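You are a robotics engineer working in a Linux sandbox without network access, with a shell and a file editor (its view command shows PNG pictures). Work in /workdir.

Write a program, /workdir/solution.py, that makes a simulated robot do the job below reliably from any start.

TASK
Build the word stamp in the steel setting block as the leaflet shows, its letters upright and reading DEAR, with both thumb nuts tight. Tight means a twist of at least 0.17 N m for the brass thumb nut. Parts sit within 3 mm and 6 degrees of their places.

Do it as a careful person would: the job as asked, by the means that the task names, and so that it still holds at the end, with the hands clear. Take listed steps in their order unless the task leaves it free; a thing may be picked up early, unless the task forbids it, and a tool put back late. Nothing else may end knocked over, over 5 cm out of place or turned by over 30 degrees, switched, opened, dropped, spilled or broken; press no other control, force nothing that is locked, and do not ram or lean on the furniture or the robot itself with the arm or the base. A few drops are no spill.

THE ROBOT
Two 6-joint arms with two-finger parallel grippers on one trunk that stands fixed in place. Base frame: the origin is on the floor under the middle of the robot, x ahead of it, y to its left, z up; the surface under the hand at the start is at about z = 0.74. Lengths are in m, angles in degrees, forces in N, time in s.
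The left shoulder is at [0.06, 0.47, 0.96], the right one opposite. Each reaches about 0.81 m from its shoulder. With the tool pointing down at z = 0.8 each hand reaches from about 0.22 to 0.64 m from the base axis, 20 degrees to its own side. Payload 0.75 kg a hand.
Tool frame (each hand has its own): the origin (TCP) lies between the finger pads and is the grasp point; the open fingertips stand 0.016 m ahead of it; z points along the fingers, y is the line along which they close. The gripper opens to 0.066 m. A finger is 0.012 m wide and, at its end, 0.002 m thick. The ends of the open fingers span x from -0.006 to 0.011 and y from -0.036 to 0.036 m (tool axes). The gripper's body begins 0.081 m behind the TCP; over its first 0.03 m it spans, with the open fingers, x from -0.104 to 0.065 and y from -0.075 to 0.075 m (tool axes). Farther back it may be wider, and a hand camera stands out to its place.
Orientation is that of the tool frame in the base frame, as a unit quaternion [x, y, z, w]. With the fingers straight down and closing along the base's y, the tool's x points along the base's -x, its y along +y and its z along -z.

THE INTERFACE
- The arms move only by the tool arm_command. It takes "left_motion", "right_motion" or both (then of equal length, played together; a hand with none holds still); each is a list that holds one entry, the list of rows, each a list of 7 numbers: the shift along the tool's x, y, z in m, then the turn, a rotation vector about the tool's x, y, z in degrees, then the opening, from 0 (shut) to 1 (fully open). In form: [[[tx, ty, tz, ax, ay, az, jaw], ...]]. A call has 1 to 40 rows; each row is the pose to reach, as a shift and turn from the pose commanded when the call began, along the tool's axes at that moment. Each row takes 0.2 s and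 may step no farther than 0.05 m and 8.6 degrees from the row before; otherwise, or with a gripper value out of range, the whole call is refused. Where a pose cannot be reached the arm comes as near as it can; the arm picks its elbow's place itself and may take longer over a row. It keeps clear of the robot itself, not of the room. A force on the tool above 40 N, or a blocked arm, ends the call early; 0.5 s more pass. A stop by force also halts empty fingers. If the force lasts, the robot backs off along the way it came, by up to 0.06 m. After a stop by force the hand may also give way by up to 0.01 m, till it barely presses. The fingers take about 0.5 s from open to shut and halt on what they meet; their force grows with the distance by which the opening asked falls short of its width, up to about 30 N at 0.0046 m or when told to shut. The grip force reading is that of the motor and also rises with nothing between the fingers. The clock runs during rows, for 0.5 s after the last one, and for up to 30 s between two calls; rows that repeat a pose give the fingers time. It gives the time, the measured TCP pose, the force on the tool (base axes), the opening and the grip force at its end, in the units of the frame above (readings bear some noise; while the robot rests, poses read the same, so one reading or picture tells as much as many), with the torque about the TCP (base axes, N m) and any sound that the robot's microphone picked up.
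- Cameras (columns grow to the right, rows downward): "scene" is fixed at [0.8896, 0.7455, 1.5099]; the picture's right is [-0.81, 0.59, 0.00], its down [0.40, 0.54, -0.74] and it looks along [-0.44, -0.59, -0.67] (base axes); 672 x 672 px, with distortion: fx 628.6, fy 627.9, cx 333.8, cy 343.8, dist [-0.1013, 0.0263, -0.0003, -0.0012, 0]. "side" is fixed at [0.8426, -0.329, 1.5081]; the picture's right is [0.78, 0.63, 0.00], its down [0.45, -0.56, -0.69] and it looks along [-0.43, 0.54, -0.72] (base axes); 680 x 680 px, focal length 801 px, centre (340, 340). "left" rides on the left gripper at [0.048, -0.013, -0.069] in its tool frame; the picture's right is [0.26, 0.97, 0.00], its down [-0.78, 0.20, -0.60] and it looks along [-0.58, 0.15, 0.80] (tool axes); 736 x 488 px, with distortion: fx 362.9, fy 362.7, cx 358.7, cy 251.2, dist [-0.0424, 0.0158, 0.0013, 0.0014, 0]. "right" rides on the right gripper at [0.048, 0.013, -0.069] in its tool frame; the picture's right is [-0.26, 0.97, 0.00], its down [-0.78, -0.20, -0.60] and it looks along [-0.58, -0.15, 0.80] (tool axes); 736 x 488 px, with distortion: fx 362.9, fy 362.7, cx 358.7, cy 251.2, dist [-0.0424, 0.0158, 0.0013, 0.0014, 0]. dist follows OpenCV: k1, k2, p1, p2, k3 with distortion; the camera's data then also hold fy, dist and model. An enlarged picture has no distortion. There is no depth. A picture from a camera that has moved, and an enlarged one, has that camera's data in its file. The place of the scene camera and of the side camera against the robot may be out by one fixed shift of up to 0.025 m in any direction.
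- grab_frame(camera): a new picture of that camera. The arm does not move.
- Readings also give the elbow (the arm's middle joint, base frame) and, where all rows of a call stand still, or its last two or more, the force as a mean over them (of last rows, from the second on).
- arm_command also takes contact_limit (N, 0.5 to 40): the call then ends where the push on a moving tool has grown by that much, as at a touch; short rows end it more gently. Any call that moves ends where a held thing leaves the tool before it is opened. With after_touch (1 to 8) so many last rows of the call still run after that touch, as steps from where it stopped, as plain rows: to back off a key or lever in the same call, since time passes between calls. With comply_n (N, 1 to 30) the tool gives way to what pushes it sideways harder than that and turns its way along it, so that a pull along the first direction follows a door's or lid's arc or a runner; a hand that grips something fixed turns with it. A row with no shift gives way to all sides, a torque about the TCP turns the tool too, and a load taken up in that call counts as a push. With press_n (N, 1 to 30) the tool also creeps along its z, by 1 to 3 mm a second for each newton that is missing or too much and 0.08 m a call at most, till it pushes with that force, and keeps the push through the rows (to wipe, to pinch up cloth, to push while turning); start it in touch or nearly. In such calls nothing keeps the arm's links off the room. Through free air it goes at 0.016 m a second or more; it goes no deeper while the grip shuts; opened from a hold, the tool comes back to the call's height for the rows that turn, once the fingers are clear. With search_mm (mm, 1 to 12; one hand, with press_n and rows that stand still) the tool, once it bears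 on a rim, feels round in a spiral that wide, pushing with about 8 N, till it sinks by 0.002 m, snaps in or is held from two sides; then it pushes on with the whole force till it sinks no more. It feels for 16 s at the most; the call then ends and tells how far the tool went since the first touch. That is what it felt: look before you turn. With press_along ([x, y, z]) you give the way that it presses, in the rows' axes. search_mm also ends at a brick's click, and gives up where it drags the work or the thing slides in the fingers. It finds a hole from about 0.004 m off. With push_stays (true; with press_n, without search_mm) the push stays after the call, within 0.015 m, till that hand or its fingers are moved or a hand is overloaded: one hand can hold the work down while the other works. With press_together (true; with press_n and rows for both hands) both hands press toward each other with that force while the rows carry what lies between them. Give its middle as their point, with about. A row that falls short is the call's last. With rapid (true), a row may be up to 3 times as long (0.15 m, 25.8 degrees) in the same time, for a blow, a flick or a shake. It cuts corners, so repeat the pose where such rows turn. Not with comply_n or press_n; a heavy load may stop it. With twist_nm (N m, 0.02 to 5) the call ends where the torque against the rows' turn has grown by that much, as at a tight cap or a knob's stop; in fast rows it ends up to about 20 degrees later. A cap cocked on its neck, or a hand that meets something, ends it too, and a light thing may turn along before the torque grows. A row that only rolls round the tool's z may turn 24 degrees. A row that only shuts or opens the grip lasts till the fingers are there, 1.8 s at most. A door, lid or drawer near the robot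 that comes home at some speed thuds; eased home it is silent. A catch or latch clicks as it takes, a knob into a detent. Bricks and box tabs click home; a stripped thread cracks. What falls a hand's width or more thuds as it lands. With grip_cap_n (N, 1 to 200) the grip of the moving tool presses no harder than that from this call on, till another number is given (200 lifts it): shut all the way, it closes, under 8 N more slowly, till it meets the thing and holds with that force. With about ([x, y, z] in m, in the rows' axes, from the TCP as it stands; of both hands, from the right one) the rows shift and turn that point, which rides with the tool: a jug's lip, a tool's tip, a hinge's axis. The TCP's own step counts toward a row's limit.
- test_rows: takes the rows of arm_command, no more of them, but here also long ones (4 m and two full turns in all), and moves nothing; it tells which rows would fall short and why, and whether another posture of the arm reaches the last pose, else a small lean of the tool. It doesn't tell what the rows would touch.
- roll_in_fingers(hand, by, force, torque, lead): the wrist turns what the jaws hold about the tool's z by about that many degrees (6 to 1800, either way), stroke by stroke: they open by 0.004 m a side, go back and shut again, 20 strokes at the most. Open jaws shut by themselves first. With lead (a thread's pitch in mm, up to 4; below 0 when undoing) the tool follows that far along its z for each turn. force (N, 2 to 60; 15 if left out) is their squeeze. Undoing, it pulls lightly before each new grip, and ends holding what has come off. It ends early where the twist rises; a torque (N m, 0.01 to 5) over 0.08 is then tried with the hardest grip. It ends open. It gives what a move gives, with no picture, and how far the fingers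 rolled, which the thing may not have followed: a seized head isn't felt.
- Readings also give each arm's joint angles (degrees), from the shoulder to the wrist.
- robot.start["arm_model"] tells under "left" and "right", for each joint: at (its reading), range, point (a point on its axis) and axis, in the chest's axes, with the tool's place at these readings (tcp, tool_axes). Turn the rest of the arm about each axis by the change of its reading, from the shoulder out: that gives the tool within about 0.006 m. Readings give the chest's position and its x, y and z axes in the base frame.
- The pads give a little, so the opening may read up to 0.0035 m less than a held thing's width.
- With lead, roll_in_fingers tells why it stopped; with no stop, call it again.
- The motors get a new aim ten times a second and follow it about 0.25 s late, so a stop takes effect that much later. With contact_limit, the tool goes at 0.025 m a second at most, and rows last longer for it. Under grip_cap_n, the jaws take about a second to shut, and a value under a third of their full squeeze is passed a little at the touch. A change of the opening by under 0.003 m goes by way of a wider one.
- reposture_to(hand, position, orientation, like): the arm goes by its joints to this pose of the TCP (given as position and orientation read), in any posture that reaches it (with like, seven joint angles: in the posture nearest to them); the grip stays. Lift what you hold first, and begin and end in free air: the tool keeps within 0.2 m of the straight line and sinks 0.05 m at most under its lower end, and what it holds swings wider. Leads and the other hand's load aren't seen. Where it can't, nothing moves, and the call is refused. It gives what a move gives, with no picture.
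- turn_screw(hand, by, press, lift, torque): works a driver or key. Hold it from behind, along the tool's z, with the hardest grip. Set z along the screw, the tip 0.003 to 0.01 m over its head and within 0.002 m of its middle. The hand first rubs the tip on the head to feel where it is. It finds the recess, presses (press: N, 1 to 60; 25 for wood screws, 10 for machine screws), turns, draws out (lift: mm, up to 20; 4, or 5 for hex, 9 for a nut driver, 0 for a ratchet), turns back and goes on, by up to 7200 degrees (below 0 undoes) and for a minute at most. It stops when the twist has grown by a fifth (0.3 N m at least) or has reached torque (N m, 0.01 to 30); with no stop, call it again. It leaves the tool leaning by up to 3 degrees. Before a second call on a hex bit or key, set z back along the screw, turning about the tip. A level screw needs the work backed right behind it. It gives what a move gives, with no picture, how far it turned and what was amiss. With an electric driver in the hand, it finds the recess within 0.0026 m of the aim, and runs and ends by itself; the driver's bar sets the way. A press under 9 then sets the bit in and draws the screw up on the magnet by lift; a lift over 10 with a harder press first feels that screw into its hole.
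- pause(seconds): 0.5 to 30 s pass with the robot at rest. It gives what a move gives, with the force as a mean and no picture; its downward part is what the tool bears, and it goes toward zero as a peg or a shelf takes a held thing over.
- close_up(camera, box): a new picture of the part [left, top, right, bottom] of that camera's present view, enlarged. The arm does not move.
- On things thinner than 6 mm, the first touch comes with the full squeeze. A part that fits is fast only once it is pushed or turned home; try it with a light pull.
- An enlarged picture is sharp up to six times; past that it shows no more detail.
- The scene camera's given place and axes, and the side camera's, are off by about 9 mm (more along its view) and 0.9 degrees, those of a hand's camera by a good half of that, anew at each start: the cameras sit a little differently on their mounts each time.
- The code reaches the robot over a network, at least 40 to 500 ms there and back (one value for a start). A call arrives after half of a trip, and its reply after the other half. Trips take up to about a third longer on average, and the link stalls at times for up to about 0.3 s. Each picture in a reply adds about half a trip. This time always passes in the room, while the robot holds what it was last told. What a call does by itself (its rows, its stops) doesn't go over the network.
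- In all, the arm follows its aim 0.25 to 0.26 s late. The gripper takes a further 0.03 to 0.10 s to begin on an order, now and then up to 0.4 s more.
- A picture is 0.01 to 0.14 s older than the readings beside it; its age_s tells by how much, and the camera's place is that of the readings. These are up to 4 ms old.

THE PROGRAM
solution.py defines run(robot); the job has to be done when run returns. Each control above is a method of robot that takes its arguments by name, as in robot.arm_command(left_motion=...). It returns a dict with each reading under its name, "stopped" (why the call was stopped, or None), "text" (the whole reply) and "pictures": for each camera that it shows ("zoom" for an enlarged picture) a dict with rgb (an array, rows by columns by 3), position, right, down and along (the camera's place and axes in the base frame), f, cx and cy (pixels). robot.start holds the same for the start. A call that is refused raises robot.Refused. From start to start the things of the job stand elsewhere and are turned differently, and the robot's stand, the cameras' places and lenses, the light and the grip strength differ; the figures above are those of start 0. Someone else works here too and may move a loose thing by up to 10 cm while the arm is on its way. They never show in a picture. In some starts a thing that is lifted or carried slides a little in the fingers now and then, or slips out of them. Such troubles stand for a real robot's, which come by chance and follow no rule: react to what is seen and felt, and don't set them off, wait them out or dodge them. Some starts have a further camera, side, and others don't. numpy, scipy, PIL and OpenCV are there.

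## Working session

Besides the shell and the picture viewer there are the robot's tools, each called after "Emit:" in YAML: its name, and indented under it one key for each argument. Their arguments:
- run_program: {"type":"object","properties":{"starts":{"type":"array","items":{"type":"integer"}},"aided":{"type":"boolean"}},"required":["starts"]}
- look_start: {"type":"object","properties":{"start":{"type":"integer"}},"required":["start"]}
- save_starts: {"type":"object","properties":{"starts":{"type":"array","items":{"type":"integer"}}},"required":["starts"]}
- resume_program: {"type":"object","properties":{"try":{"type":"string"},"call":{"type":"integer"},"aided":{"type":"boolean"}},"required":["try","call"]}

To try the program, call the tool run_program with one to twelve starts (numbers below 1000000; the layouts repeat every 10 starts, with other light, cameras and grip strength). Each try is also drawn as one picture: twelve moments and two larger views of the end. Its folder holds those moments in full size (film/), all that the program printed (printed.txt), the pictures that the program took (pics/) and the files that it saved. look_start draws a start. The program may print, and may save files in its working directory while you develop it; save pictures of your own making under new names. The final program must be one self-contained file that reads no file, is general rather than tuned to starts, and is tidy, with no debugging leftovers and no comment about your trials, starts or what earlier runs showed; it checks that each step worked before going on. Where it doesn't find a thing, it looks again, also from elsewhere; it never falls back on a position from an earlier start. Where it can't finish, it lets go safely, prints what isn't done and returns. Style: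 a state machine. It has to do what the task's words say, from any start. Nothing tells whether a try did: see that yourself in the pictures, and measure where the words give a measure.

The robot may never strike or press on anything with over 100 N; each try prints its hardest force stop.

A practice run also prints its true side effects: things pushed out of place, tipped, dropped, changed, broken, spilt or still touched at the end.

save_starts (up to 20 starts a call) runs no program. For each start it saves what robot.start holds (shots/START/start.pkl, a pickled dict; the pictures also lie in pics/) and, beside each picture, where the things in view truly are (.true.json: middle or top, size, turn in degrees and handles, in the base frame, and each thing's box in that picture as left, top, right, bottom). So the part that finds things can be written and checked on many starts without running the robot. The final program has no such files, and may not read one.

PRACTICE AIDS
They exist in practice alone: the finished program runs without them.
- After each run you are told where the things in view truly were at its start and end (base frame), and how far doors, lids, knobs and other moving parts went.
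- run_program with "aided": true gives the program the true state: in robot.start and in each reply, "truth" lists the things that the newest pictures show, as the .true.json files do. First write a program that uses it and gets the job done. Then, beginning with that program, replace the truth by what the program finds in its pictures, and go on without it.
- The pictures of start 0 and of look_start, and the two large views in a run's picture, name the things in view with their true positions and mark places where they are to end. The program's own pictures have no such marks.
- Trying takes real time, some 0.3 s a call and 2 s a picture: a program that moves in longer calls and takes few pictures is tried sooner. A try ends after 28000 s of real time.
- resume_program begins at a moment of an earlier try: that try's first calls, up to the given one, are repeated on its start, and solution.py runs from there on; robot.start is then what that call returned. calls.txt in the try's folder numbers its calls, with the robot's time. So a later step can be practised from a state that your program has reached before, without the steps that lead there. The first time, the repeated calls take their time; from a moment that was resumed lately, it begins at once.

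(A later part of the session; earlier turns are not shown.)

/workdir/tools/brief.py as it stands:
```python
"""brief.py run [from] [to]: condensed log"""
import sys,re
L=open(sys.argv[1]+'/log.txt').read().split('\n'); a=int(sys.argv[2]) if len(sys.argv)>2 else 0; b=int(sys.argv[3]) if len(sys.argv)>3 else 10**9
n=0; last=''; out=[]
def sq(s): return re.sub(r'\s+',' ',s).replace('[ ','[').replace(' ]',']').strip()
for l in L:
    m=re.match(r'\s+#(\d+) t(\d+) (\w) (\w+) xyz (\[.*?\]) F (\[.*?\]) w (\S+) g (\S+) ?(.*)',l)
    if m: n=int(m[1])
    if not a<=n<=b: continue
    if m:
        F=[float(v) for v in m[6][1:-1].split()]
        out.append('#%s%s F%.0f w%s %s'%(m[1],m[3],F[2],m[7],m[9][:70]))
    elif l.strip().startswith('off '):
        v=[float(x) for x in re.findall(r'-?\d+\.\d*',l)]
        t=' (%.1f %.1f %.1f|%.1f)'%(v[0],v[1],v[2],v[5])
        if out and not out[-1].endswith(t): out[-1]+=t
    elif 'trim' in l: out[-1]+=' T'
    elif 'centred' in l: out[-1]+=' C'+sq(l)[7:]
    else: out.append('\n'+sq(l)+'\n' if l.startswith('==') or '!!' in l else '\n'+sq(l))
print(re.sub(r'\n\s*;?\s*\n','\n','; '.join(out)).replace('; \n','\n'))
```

View /tmp/m.png

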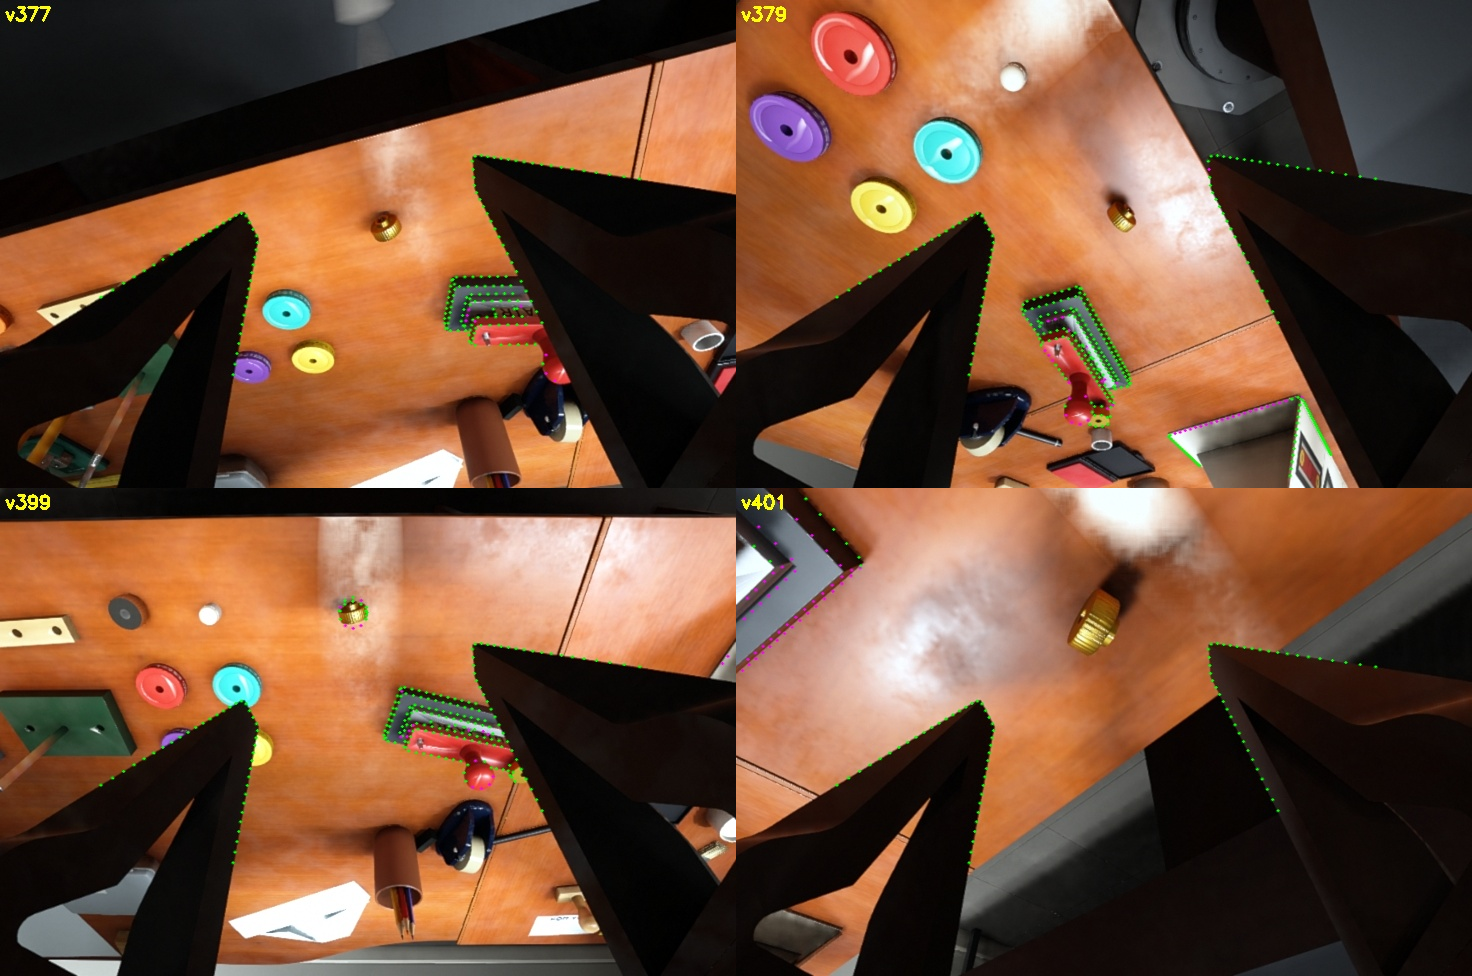

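```bash
cd /workdir && python tools/brief.py runs/040_start115 250 300 | cut -c1-300 | grep -v "^haul\|^sits" | sed -n 12,60p;  python tools/brief.py runs/040_start118 185 262 | cut -c1-1300 | grep -v "^haul\|^sits\|^->" | head -60
```

```text
find handle True 0.85,0.83 table [300.51 -30.46 -0. -0. -0. 84.4]
== CHOOSE handle at 256 cpu 81
move handle left hold [16.8 0. 18.5 180. 0.] -> frame [0. 0. 27.9 0. 0. 0.]
== PICK handle at 256 cpu 82
; #257l F0 w66.0 
look v258 left
sight handle ok 0.85,0.79/0.84 moved [-0.42 0.7 -0.41 -0.23 0.43 -0.18]
-> handle on table [299.89 -30.57 -0. -0.1 0.04 84.27] chi 14; #259l F1 w39.7 
look v260 left
sight handle NO 0.79,0.44/0.90 moved [-0.24 0.17 -0.44 -0.35 0.2 -0.21]
find handle False
!! TROUBLE the handle is not where it was
>> pick: the handle is not where it was
== RECOVER handle at 260 cpu 85
; #261l F1 w51.8 ; #262l F-3 w51.8 ; #263l F-3 w65.8 
== SURVEY handle at 263 cpu 86
; #264l F-3 w65.8 
look v265 left
sight handle NO 0.36,0.32/0.51 moved [-6.35 9.77 -9.19 -10.91 -10.23 0.26]
find handle True 0.82,0.79 table [300.51 -30.35 -0.01 -0.01 -0. 84.4]
== CHOOSE handle at 265 cpu 89
move handle left hold [14.65 0. 18.1 180. 10.] -> frame [0. 0. 27.9 0. 0. 0.]
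== PICK handle at 265 cpu 90
; #266l F0 w65.8 
look v267 left
sight handle ok 0.83,0.75/0.96 moved [-0.81 0.74 -0.8 -0.17 0.31 0.07]
surprise handle 20
-> handle on table [299.39 -30.97 -0.06 -0.12 0.06 84.48] chi 8; #268l F2 w40.2 
look v269 left
sight handle ok 0.79,0.53/0.92 moved [0.21 -0.12 -0.26 -0.35 0.22 -0.45]
-> handle on table [299.4 -30.8 -0.08 -0.27 0.04 84.25] chi 12; #270l F2 w40.2  (-0.8 -0.6 -6.1|-0.2) T; #271l F1 w40.2  (-0.3 0.6 -3.3|-0.3); #272l F1 w40.2  (-0.1 0.4 -3.0|-0.1); #273l F1 w40.2  (1.3 -1.8 0.3|0.0); #274l F2 w27.0 
== INSERT handle at 274 cpu 92
; #275l F-1 w27.0 
look v276 left
sight handle ok 0.60,0.40/0.79 moved [0.48 -0.33 1.92 0.44 1.89 1.41]
-> handle on left [-18.68 0.31 12.78 -178.42 2.02 -18.77] chi 11
find setting block False
sight frame ok 1.00,1.00/0.26 moved [-0.12 -0.04 -0.02 0.02 -0.11 -0.1]
-> frame on setting block [0.63 0.39 9.67 -0.3 0. 0.08] chi 0; #277l F-2 w27.0 ; #278l F2 w27.0 
look v279 left
sight handle ok 0.66,0.49/0.78 moved [0.89 -0.04 0.21 -0.27 -0.84 -0.03]
surprise handle 37
-> handle on left [-17.76 0.33 12.76 -178.81 2.01 -17.48] chi 0 (1.6 0.0 -10.5|-0.0) T; #280l F-0 w27.0  (-3.3 -0.4 -6.6|0.1) T; #281l F-0 w27.0  (-1.6 0.7 -6.2|0.0) (-1.6 0.7 -28.3|0.0); #282l F1 w27.0  (-1.7 0.8 -27.7|-0.1); #283l F1 w27.0  (-0.9 1.0 -25.9|0.0); #284l F0 w27.0  (-0.0 0.1 -23.2|-0.
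inserted True 1.1; #296l F3 w34.0 ; #297l F-3 w34.0 ; #298l F-2 w65.9 
== VERIFY handle at 298 cpu 97
look v299 left
sight setting block ok 0.81,0.81/0.94 moved [0.24 -0.08 0.43 -0.06 -0.15 0.08]
-> setting block on table [455.53 160.67 -0.07 0.09 0.08 90.05] chi 2
sight frame ok 0.97,0.88/0.96 moved [-0.16 0.11 0.31 0.31 0.69 -0.13]
#186l F-1 w65.9 ; #187l F-2 w65.9 
look v188 left
sight letter R ok 0.89,0.85/1.00 moved [-0.75 -1.04 0.13 -0.08 -0.05 0.3]
look v190 left
sight letter R ok 0.88,0.86/1.00 moved [0.04 -0.45 -0.15 0.02 -0.06 0.27]
== INSERT letter R at 194 cpu 62
; #195l F-0 w23.2 ; #196l F1 w23.2 
look v197 left
sight letter R ok 0.81,0.79/0.85 moved [-0.95 0.4 0.81 -0.22 -0.62 -0.11]
sight setting block ok 0.92,0.81/0.54 moved [0.68 0.67 0.16 -0.04 0.11 0.15]
sight frame ok 0.96,0.94/0.52 moved [-0.02 0.09 0.16 0.11 -0.13 0.03]
look v200 left
sight letter R ok 0.80,0.75/0.75 moved [-0.34 0.05 0.37 -0.2 -0.05 0.08]
look v214 left
sight letter R ok 0.79,0.72/0.72 moved [-0.2 0.23 0.37 0.21 0.23 0.66]
inserted False 16.5; #215l F3 w23.2 
look v216 left
sight letter R ok 0.79,0.71/0.77 moved [-0.41 0.73 0.4 1.18 0.48 0.54]
surprise letter A 37 (-0.2 -5.6 -7.3|0.1) T; #217l F1 w23.2  (-6.0 1.7 -5.3|0.6) T; #218l F1 w23.2  (-2.8 -0.2 -4.8|0.5) T; #219l F1 w23.2  (-2.3 -0.4 -4.7|0.6) T; #220l F1 w23.2  (-1.8 -0.5 -20.7|0.6); #221l F1 w23.2  (-1.2 -0.9 -19.9|0.5); #222l F2 w23.2  (-0.8 -1.1 -18.8|0.5); #223l F2 w23.2  (-0.8 -1.1 -18.3|0.5); #224l F3 w23.2  (0.3 -1.8 -17.0|0.5); #225l F8 w23.2  (0.2 -1.6 -16.9|0.5); #226l F8 w23.2 ; #227l F8 w23.2 
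look v228 left
sight letter R ok 0.78,0.69/0.71 moved [-0.05 -0.27 0.32 -0.49 0.09 0.02]
inserted False 16.9; #229l F2 w23.2 
look v230 left
sight letter R ok 0.80,0.79/0.76 moved [-0.38 0.28 0.14 0.45 0.7 0.25]
look v243 left
sight letter R ok 0.78,0.71/0.71 moved [-0.23 -0.42 0.39 -0.77 0.39 0.1]
inserted False 16.8
!! TROUBLE the letter R does not go in
>> insert: the letter R does not go in
== RECOVER letter R at 243 cpu 70
; #244l F-3 w23.2 ; #245l F0 w23.2 
== SURVEY letter R at 245 cpu 70
== CHOOSE letter R at 245 cpu 70
move letter R left hold [3.2 0. 35.5 0. 0.] -> frame [-32.25 0. -3.1 0. 0. 180.]
== INSERT letter R at 245 cpu 70
; #246l F-2 w23.2 
look v247 left
sight letter R ok 0.81,0.75/0.85 moved [-0.27 -0.32 0.38 -0.62 0.39 -0.21]
sight setting block ok 0.82,0.81/0.52 moved [0.62 1.06 0.14 -0.07 -0.12 0.11]
surprise setting block 23
sight frame ok 0.97,0.97/0.53 moved [-0.55 0.46 -0.09 -0.15 -0.07 -0.12]
look v250 left
sight letter R ok 0.84,0.81/0.75 moved [-0.32 -0.07 0.25 -0.2 0.52 -0.]
inserted True 0.5
```

```bash
cd /workdir && for s in 110 111 112 113 114 115 116 117 118 119 120 121; do echo -n "$s grip: "; grep -o " [lr] arm_ .* g [0-9]*" runs/040_start$s/log.txt | awk '{if($NF>m[$1])m[$1]=$NF}END{print m["l"],m["r"]}'; grep -h "^      draw" runs/040_start$s/log.txt | tr '\n' ' '; grep -c haul runs/040_start$s/log.txt; done; python tools/brief.py runs/040_start117 45 110 | cut -c1-200 | grep  "^haul\|^draw\|^== \|block on" | head -70
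```

```text
110 grip: 34 34
      draw [-12.18  15.87   0.  ] 16
111 grip: 34 
0
112 grip: 32 31
      draw [-31.73  24.35   0.  ] 28
113 grip: 34 34
      draw [-28.28 -28.28   0.  ] 24
114 grip: 22 22
      draw [-28.28  28.28   0.  ]       draw [-28.28  28.28   0.  ]       draw [-28.28  28.28   0.  ] 120
115 grip: 34 34
0
116 grip: 34 33
      draw [-31.73  24.35   0.  ] 40
117 grip: 34 34
      draw [-36.96  15.31   0.  ] 21
118 grip: 26 
0
119 grip: 34 33
0
120 grip: 34 33
      draw [-17.32  10.     0.  ] 12
121 grip: 23 
0
== VERIFY frame at 46 cpu 23
-> setting block on table [487.25 -1.75 0.01 -0.01 -0.08 72.77] chi 5
== CHOOSE frame at 47 cpu 24
== CHOOSE frame at 47 cpu 24
== DRAW frame at 47 cpu 24
-> setting block on table [487.5 -1.56 0. -0.01 -0.1 72.87] chi 2
-> setting block on table [487.51 -1.65 -0.01 -0.02 -0.11 72.88] chi 2
draw [-36.96 15.31 0.]; #65r F6 w37.6 ; #66r F0 w37.6 
haul lag [0.44 -1.66 0.29 0.26 -0.35 0.04] miss [0.29 0.08 0.41 0.15 -0.29 0.]; #67r F11 w37.6 
haul lag [0.8 -0.08 -0.14 0.06 -0.02 0.3] miss [0.36 0.22 -0.02 -0.2 0.33 0.26]; #68r F8 w37.6 
haul lag [1.15 -0.36 -0.11 0.1 -0.54 0.21] miss [0.35 -0.06 0.67 0.04 -0.52 -0.09]; #69r F3 w37.6 
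haul lag [1.4 -1.62 0.17 0.39 -0.63 0.13] miss [0.25 0.12 0.29 0.3 -0.09 -0.08]; #70r F12 w37.6 
haul lag [1.68 -0.12 -0. 0.66 -0.52 0.12] miss [0.28 0.18 0.12 0.27 0.11 -0.01]; #71r F10 w37.6 
haul lag [1.97 -0.09 -0.1 0.78 -0.32 0.13] miss [0.3 0.21 0.02 0.12 0.2 0.01]; #72r F12 w37.6 
haul lag [2.29 0.08 -0.52 0.71 0.34 0.34] miss [0.32 0.39 -0.4 -0.07 0.66 0.21]; #73r F3 w37.6 
haul lag [2.64 -0.17 -0.54 0.57 0.17 0.4] miss [0.34 0.13 0.24 -0.14 -0.18 0.06]; #74r F9 w37.5 
haul lag [2.94 -0.08 -0.13 0.68 0.38 0.42] miss [0.3 0.22 -0.01 0.11 0.22 0.03]; #75r F4 w37.5 
haul lag [3.27 -0.06 -0.17 0.63 0.61 0.56] miss [0.33 0.24 -0.05 -0.05 0.23 0.14]; #76r F4 w37.5 
haul lag [3.6 -0.22 -0.45 0.64 0.4 0.53] miss [0.33 0.08 0.33 0.01 -0.21 -0.03]; #77r F4 w37.5 
haul lag [3.93 -0.04 -0.19 0.61 0.64 0.59] miss [0.33 0.26 -0.07 -0.03 0.24 0.06]; #78r F4 w37.5 
haul lag [4.25 -0.32 -0.22 0.64 0.2 0.5] miss [0.32 -0.02 0.56 0.03 -0.44 -0.09]; #79r F2 w37.5 
haul lag [4.55 -1.69 0.3 0.81 -0.05 0.35] miss [0.3 0.05 0.42 0.17 -0.26 -0.15]; #80r F9 w37.5 
haul lag [4.85 -0.11 -0.07 0.95 0.14 0.29] miss [0.3 0.19 0.05 0.14 0.19 -0.06]; #81r F8 w37.5 
haul lag [5.13 -0.08 -0.14 1.08 0.36 0.23] miss [0.29 0.22 -0.02 0.13 0.23 -0.06]; #82r F5 w37.5 
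haul lag [5.25 -0.15 0.12 1.44 0.1 -0.18] miss [0.12 0.15 0.24 0.35 -0.27 -0.41]; #83r F-2 w37.9 
haul lag [4.99 -1.6 0.11 1.42 -0.06 -0.45] miss [-0.27 0.14 0.23 -0.01 -0.16 -0.27]; #84r F1 w37.6 
haul lag [4.65 -1.76 0.39 1.05 -0.46 -0.06] miss [-0.34 -0.02 0.51 -0.37 -0.4 0.39]; #85r F3 w37.6 
haul lag [4.97 -1.49 -0.25 0.84 0.07 0.99] miss [0.32 0.24 -0.13 -0.21 0.54 1.05]; #86r F4 w37.7 
haul lag [2.41 -0.09 -0.72 0.52 0.09 0.49] miss [-2.56 0.21 0.06 -0.32 0.01 -0.5]; #87r F5 w37.7 ; #88r F1 w43.6 ; #89r F-3 w43.6 ; #90r F-3 w65.6 
-> setting block on table [447.96 29.39 -0.01 -0. -0.15 74.95] chi 4
== CHOOSE frame at 91 cpu 29
== PICK letter D at 91 cpu 29
== SET_DOWN letter D at 104 cpu 32
```

```bash
cd /workdir && ls && wc -l src/*.py
```

```text
exp
pics
runs
shots
solution.py
src
src_033
start0
tools
view
  173 src/a_geom.py
  225 src/b_vision.py
   51 src/c_kin.py
  196 src/d_parts.py
  144 src/e_belief.py
  189 src/f_eyes.py
  177 src/g_arm.py
  220 src/h_plan.py
  397 src/i_skills.py
  282 src/j_job.py
 2054 total
```

```bash
cd /workdir && cat src/a_geom.py src/b_vision.py
```

```text
import copy
import enum
import itertools

import cv2
import numpy as np
from scipy.spatial import ConvexHull
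from scipy.spatial.transform import Rotation

MM = 1e-3
UP = np.array([0.0, 0.0, 1.0])


# ---------------------------------------------------------------- geometry

def pose(rot=None, at=(0, 0, 0)):
    out = np.eye(4)
    if rot is not None:
        out[:3, :3] = rot
    out[:3, 3] = at
    return out


def shift(x=0.0, y=0.0, z=0.0):
    return pose(None, (x, y, z))


def rotation(vector):
    return cv2.Rodrigues(np.asarray(vector, float))[0]


def rotvec(rot):
    return Rotation.from_matrix(rot[:3, :3]).as_rotvec()


def turn(axis, degrees):
    return pose(rotation(np.eye(3)['xyz'.index(axis)] * np.radians(degrees)))


def inv(t):
    return pose(t[:3, :3].T, -t[:3, :3].T @ t[:3, 3])


def apply(t, points):
    return np.asarray(points, float) @ t[:3, :3].T + t[:3, 3]


def unit(v):
    v = np.asarray(v, float)
    return v / np.maximum(np.linalg.norm(v, axis=-1, keepdims=True), 1e-12)


def wrap(degrees, period=360.0):
    return (degrees + period / 2) % period - period / 2


def yaw_of(t):
    return np.degrees(np.arctan2(t[1, 0] - t[0, 1], t[0, 0] + t[1, 1]))


def angle_between(a, b):
    return np.degrees(np.arccos(np.clip(unit(a) @ unit(b), -1, 1)))


def step_of(t):
    """A pose as six numbers: shift and rotation vector."""
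    return np.r_[t[:3, 3], rotvec(t)]


def pose_of(step):
    return pose(rotation(step[3:]), step[:3])


def adjoint(t):
    """Carries a small shift and turn from the frame t into the frame that t is given in."""
    rot = t[:3, :3]
    return np.block([[rot, np.cross(t[:3, 3], rot.T).T], [np.zeros((3, 3)), rot]])


def spread(mm, degrees):
    """The covariance of a pose from its standard errors along and about the three axes."""
    return np.diag(np.r_[np.ones(3) * mm * MM, np.ones(3) * np.radians(degrees)] ** 2)


class Solid:
    """A convex body."""

    BEVELS = unit([d for d in itertools.product((-2, -1, 0, 1, 2), repeat=3) if 2 in np.abs(d)])

    def __init__(self, points):
        self.points = np.asarray(points, float)
        self.low, self.high = self.points.min(axis=0), self.points.max(axis=0)
        self.planes = np.unique(np.round(ConvexHull(self.points).equations, 6), axis=0)
        self.fence = np.vstack([self.planes, np.c_[self.BEVELS, -(self.points @ self.BEVELS.T).max(axis=0)]])

    def distance(self, points):
        return (points @ self.fence[:, :3].T + self.fence[:, 3]).max(axis=-1)

    def hides(self, eye, points, margin):
        """Which of the points lie behind the body, grown by margin, as seen from eye."""
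        at_eye = self.planes[:, :3] @ eye + self.planes[:, 3] - margin
        rate = self.planes[:, :3] @ (points - eye).T + 1e-12
        cross = -at_eye[:, None] / rate
        return np.where(rate < 0, cross, 0).max(axis=0) < np.where(rate > 0, np.minimum(cross, 1), 1).min(axis=0)


def hull(points):
    return Solid(np.array(points, float) * MM)


def box(x0, x1, y0, y1, z0, z1):
    return hull(list(itertools.product((x0, x1), (y0, y1), (z0, z1))))


def drum(x, *rings):
    """An upright round body at x through rings (z, radius)."""
    around = np.linspace(0, 2 * np.pi, 12, endpoint=False)
    return hull([(x + r * np.cos(a), r * np.sin(a), z) for z, r in rings for a in around])


def outline(corners, z):
    """The closed chain of edges through corners (x, y) at height z."""
    points = [(x, y, z) for x, y in corners]
    return [(points[i - 1], points[i]) for i in range(len(points))]


def rectangle(length, width, z, x=0.0):
    return outline([(x + i * length / 2, j * width / 2) for i, j in ((-1, -1), (1, -1), (1, 1), (-1, 1))], z)


def uprights(length, width, z0, z1):
    return [((i * length / 2, j * width / 2, z0), (i * length / 2, j * width / 2, z1))
            for i in (-1, 1) for j in (-1, 1)]


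class Shape:
    """What a camera can see of a part, given in mm, with the origin in the middle of its foot.

    lines: straight edges; rings: level circles (x, z, radius); rods: upright round bodies whose
    flanks show (x, radius, z0, z1); balls: (z, radius); solids: convex bodies that hide edges.
    """

    def __init__(self, lines=(), rings=(), rods=(), balls=(), solids=()):
        self.lines = np.array(lines, float).reshape(-1, 2, 3) * MM
        self.rings, self.rods, self.balls = (np.array(v, float) * MM for v in (rings, rods, balls))
        self.solids = list(solids)

    def pieces(self, eye, length):
        """The edges as seen from eye, cut into pieces of about this length: middles and half spans."""
        lines = list(self.lines)
        for x, radius, z0, z1 in self.rods:
            toward = eye[:2] - (x, 0)
            opening = np.arccos(min(1.0, radius / max(np.linalg.norm(toward), 1e-9)))
            for a in np.arctan2(toward[1], toward[0]) + np.array([opening, -opening]):
                lines.append(np.array([(x + radius * np.cos(a), radius * np.sin(a), z) for z in (z0, z1)]))
        circles = [(np.array([x, 0, z]), radius, np.eye(3)[0], np.eye(3)[1]) for x, z, radius in self.rings]
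        for z, radius in self.balls:
            toward = eye - (0, 0, z)
            sine = radius / np.linalg.norm(toward)
            across = unit(np.cross(toward, (0.3, 0.9, 0.1)))
            circles.append(((0, 0, z) + toward * sine ** 2, radius * np.sqrt(1 - sine ** 2),
                            across, np.cross(unit(toward), across)))
        middles, spans = [], []
        for a, b in lines:
            count = max(1, int(round(np.linalg.norm(b - a) / length)))
            middles.append(a + (b - a) * ((np.arange(count) + 0.5) / count)[:, None])
            spans.append(np.tile((b - a) / count * 0.36, (count, 1)))
        for centre, radius, e1, e2 in circles:
            count = max(10, int(round(2 * np.pi * radius / length)))
            a = np.linspace(0, 2 * np.pi, count, endpoint=False)[:, None]
            middles.append(centre + radius * (np.cos(a) * e1 + np.sin(a) * e2))
            spans.append(radius * min(0.12, 2.2 / count) * (np.cos(a) * e2 - np.sin(a) * e1))
        return np.vstack(middles), np.vstack(spans)


# ---------------------------------------------------------------- pictures and edge fitting

class Picture:
    """One picture with its lens. Points are given in the camera's own frame."""

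    def __init__(self, data):
        self.rgb = np.asarray(data['rgb'], np.float32)
        self.height, self.width = self.rgb.shape[:2]
        self.f = np.array([data['f'], data.get('fy', data['f'])], float)
        self.centre = np.array([data['cx'], data['cy']], float) - 0.5
        self.dist = np.array(data.get('dist', np.zeros(5)), float)
        axes = np.array([data['right'], data['down'], data['along']], float).T
        self.given = pose(Rotation.from_matrix(axes).as_matrix(), data['position'])
        self.smooth = cv2.GaussianBlur(self.rgb, (0, 0), 0.6)

    def pixels(self, points):
        depth = np.maximum(points[..., 2], 1e-4)
        x, y = points[..., 0] / depth, points[..., 1] / depth
        k1, k2, p1, p2, k3 = self.dist.tolist()
        r2 = np.minimum(x * x + y * y, 2.5)
        gain = 1 + r2 * (k1 + r2 * (k2 + r2 * k3))
        u = x * gain + 2 * p1 * x * y + p2 * (r2 + 2 * x * x)
        v = y * gain + 2 * p2 * x * y + p1 * (r2 + 2 * y * y)
        return np.stack([u, v], axis=-1) * self.f + self.centre

    def rays(self, pixels):
        lens = np.array([[self.f[0], 0, self.centre[0]], [0, self.f[1], self.centre[1]], [0, 0, 1]])
        flat = cv2.undistortPoints(np.asarray(pixels, float).reshape(-1, 1, 2), lens, self.dist)[:, 0]
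        return np.c_[flat, np.ones(len(flat))]

    def inside(self, pixels, margin=3):
        u, v = pixels[..., 0], pixels[..., 1]
        return (u > margin) & (u < self.width - 1 - margin) & (v > margin) & (v < self.height - 1 - margin)

    def sample(self, pixels, image=None):
        grid = np.asarray(pixels, np.float32)
        flat = grid.reshape(grid.shape[0], -1, 2)
        image = self.smooth if image is None else image
        out = cv2.remap(image, flat, None, cv2.INTER_LINEAR, borderMode=cv2.BORDER_REPLICATE)
        return out.reshape(grid.shape[:-1] + image.shape[2:])


def directions(image, blur):
    """For each pixel the direction of its edge as a doubled angle, of length 1 on a clear edge."""
    soft = cv2.GaussianBlur(image, (0, 0), max(0.6, blur / 2))
    add = np.ones((1, 3))
    gain = (max(1.0, blur / 1.5) / 4 / (25 + 0.12 * cv2.transform(soft, add))) ** 2
    gx, gy = cv2.Sobel(soft, -1, 1, 0), cv2.Sobel(soft, -1, 0, 1)
    xx, yy, xy = (cv2.transform(a * b, add) * gain for a, b in ((gx, gx), (gy, gy), (gx, gy)))
    total = xx + yy + 0.04
    return cv2.GaussianBlur(cv2.merge([(xx - yy) / total, 2 * xy / total]), (0, 0), blur)


def doubled(along):
    """The doubled angle of the normal to edges that run along these directions."""
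    t = unit(along)
    return np.c_[t[:, 1] ** 2 - t[:, 0] ** 2, -2 * t[:, 0] * t[:, 1]]


def unhidden(points, bodies):
    """Which points (camera frame) are behind none of bodies: (solids, pose in the camera, margin)."""
    seen = points[:, 2] > 0.01
    for solids, place, margin in bodies:
        back = inv(place)
        local = apply(back, points)
        for solid in solids:
            seen &= ~solid.hides(back[:3, 3], local, margin)
    return seen


class Edges:
    """The visible edge pieces of a shape at a guessed pose, and the steps in the picture near each."""

    def __init__(self, picture, shape, place, others, reach, piece_px=11):
        self.picture = picture
        eye = inv(place)[:3, 3]
        length = np.clip(piece_px * np.linalg.norm(eye - (0, 0, 0.015)) / picture.f[0], 1.5 * MM, 8 * MM)
        middles, spans = shape.pieces(eye, length)
        facing = unhidden(apply(place, middles), [(shape.solids, place, -0.3 * MM)])
        self.possible = facing.sum()
        ends = [apply(place, middles + k * spans) for k in (-1, 1)]
        first, last = picture.pixels(ends[0]), picture.pixels(ends[1])
        keep = picture.inside(first) & picture.inside(last) & (np.linalg.norm(last - first, axis=1) > 1.5)
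        keep &= facing & unhidden(ends[0], others) & unhidden(ends[1], others)
        self.points = middles[keep]
        self.count = len(self.points)
        if not self.count:
            return
        self.origin = picture.pixels(apply(place, self.points))
        self.half = half = (last - first)[keep] / 2
        self.normal = unit(half[:, ::-1] * (1, -1))
        self.offsets = np.arange(-reach, reach + 0.25, 0.5)
        wide = np.arange(-reach - 1, reach + 1.25, 0.5)
        grid = (self.origin[:, None, None] + wide[None, :, None, None] * self.normal[:, None, None]
                + np.linspace(-1, 1, 7)[None, None, :, None] * half[:, None, None])
        profile = picture.sample(grid).mean(axis=2)
        step = np.linalg.norm(profile[:, 4:] - profile[:, :-4], axis=2)
        self.step = step / (25 + 0.35 * (profile[:, 4:] + profile[:, :-4]).mean(axis=2) / 2)
        middle, before, after = self.step[:, 1:-1], self.step[:, :-2], self.step[:, 2:]
        peak = (middle > before) & (middle >= after) & (middle > 0.08)
        self.strength = np.where(peak, middle / (middle + 0.35), 0)
        bend = np.minimum(before - 2 * middle + after, -1e-6)
        self.peaks = self.offsets[1:-1] + 0.5 * np.clip(0.5 * (before - after) / bend, -1, 1)

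    def moved(self, points):
        """How far along their normals the pieces lie from where they were sought (camera frame)."""
        return ((self.picture.pixels(points) - self.origin) * self.normal).sum(axis=-1)

    def rates(self, place):
        """Pixels along the normals for each of the six small moves of the shape in its own frame."""
        now = self.moved(apply(place, self.points))
        return np.stack([(self.moved(apply(place @ pose_of(d), self.points)) - now) / 1e-5
                         for d in np.eye(6) * 1e-5], axis=1), now

    def match(self, now, sigma):
        """For each piece the way to the likeliest step in the picture, and its weight."""
        gap = self.peaks - now[:, None]
        score = self.strength / (1 + (gap / sigma) ** 2) ** 2
        best = score.argmax(axis=1)
        rows = np.arange(self.count)
        return gap[rows, best], score[rows, best]


def hunt(picture, shape, place, cov, others):
    """The pose near place whose edges lie best on the picture's, from a cloud of tries that shrinks."""
    edges = Edges(picture, shape, place, others, 2, piece_px=9)
    if edges.count < 8:
        return place
    pick = np.linspace(0, edges.count - 1, min(edges.count, 140)).astype(int)
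    points, normals, origin = edges.points[pick], doubled(edges.half[pick]), edges.origin[pick]
    root = np.linalg.cholesky(cov)
    levers = np.array([((d[:3] + np.cross(d[3:], points)) @ place[:3, :3].T).ravel() for d in np.eye(6)])

    def project(tries):
        moved = (tries @ root.T @ levers).reshape(len(tries), -1, 3) + apply(place, points)
        return picture.pixels(moved.astype(np.float32))

    random = np.random.default_rng(0)
    tries = np.vstack([np.zeros(6), random.standard_normal((3000, 6)) * 1.3])
    scatter = np.sqrt(((project(tries[:100]) - origin) ** 2).sum(axis=2).mean())
    width = 1.3
    while scatter > 2.5:
        field = directions(picture.rgb, min(max(1.0, scatter / 6), 6.0))
        pixels = project(tries)
        found = picture.sample(pixels, field) * picture.inside(pixels)[..., None]
        score = found.reshape(len(tries), -1) @ normals.ravel() / len(points)
        best = tries[np.argsort(0.002 * (tries ** 2).sum(axis=1) - score)[:30]]
        scatter, width = scatter / 2.2, width / 2.2
        tries = np.vstack([best, np.repeat(best, 50, axis=0) + random.standard_normal((1500, 6)) * width])
    return place @ pose_of(root @ tries[0])


class Sight:
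    """The pose of a shape in a picture, fitted to its edges from start under a prior (place, cov).

    score is the share of its visible edges that were found; weakest is that share among the edges along it
    or among those across it, whichever is less. The picture alone asks for the move d from self.place that
    makes d'.info.d / 2 - pull.d smallest.
    """

    def __init__(self, picture, shape, place, cov, start, others):
        self.place, self.score, self.weakest = start, 0.0, 0.0
        firmness = np.linalg.inv(cov)
        for reach, sigma in ((9, 3.5), (6, 2.0), (4, 1.0), (3, 0.8)):
            edges = Edges(picture, shape, self.place, others, reach)
            if edges.count < 8:
                return
            rates, now = edges.rates(self.place)
            off, move = step_of(inv(place) @ self.place), np.zeros(6)
            for _ in range(5):
                gap, weight = edges.match(now + rates @ move, sigma)
                self.info = rates.T @ (rates * weight[:, None]) * 3
                ask = rates.T @ (weight * gap) * 3 - firmness @ (off + move)
                move += np.linalg.solve(self.info + firmness, ask)
            self.place = self.place @ pose_of(move)
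        self.pull = firmness @ (off + move)
        found, across = (np.abs(gap) < 1.2) & (weight > 0.1), unit(rates[:, :2]) ** 2
        self.score = found.mean()
        self.weakest = ((found @ across + 3 * self.score) / (across.sum(axis=0) + 3)).min()


def scan(picture, look, table, bounds, others, keep):
    """Likely poses (camera frame) of a part that stands on the plane table, within bounds of it.

    The picture is laid flat at the height of the part's face, and the face's edges are tried there.
    """
    middles, spans = look.shape.pieces(np.array([0.0, 0.0, 1.0]), look.grain * MM)
    flat = (np.abs(middles[:, 2] - look.face * MM) < 1.5 * MM) & (spans[:, 2] == 0)
    grain = look.grain * MM
    middles, spans = middles[flat, :2] / grain, spans[flat, :2]
    half = int(np.linalg.norm(middles, axis=1).max()) + 2
    xs, ys = (np.arange(low - half * grain, high + half * grain, grain) for low, high in bounds)
    grid = apply(table, np.dstack([*np.meshgrid(xs, ys), np.full((len(ys), len(xs)), look.face * MM)]))
    pixels = picture.pixels(grid)
    seen = picture.inside(pixels) & (grid[..., 2] > 0.4 * np.linalg.norm(grid, axis=2))
    sparse = grid[::4, ::4]
    free = unhidden(sparse.reshape(-1, 3), others).reshape(sparse.shape[:2]).astype(np.uint8)
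    seen &= cv2.resize(cv2.erode(free, None), None, fx=4, fy=4)[:len(ys), :len(xs)] > 0
    if not seen.any():
        return []
    rows, columns = np.nonzero(seen)
    top, left = max(rows.min() - 2 * half, 0), max(columns.min() - 2 * half, 0)
    crop = np.s_[top:rows.max() + 2 * half + 1, left:columns.max() + 2 * half + 1]
    shrink = grain * picture.f[0] / np.median(np.linalg.norm(grid[seen], axis=1))
    source = cv2.GaussianBlur(picture.rgb, (0, 0), max(0.3, 0.4 * shrink))
    field = directions(picture.sample(pixels[crop], source), 0.8) * seen[crop][..., None]
    best = best_yaw = None
    for yaw in look.yaws:
        rot = turn('z', yaw)[:2, :2]
        cells = np.rint(middles @ rot.T).astype(int) + half
        stencil = np.zeros((2 * half + 1, 2 * half + 1, 2), np.float32)
        np.add.at(stencil, (cells[:, 1], cells[:, 0]), doubled(spans @ rot.T))
        response = cv2.matchTemplate(field, stencil, cv2.TM_CCORR) / len(cells)
        if best is None:
            best, best_yaw = response, np.zeros(response.shape)
        best_yaw[response > best] = yaw
        best = np.maximum(best, response)
    found = []
    while len(found) < keep and best.max() > look.faintest:
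        row, column = np.unravel_index(best.argmax(), best.shape)
        found.append(table @ shift(xs[left + column + half], ys[top + row + half]) @ turn('z', best_yaw[row, column]))
        cv2.circle(best, (int(column), int(row)), int(0.012 / grain), 0, -1)
    return found
```

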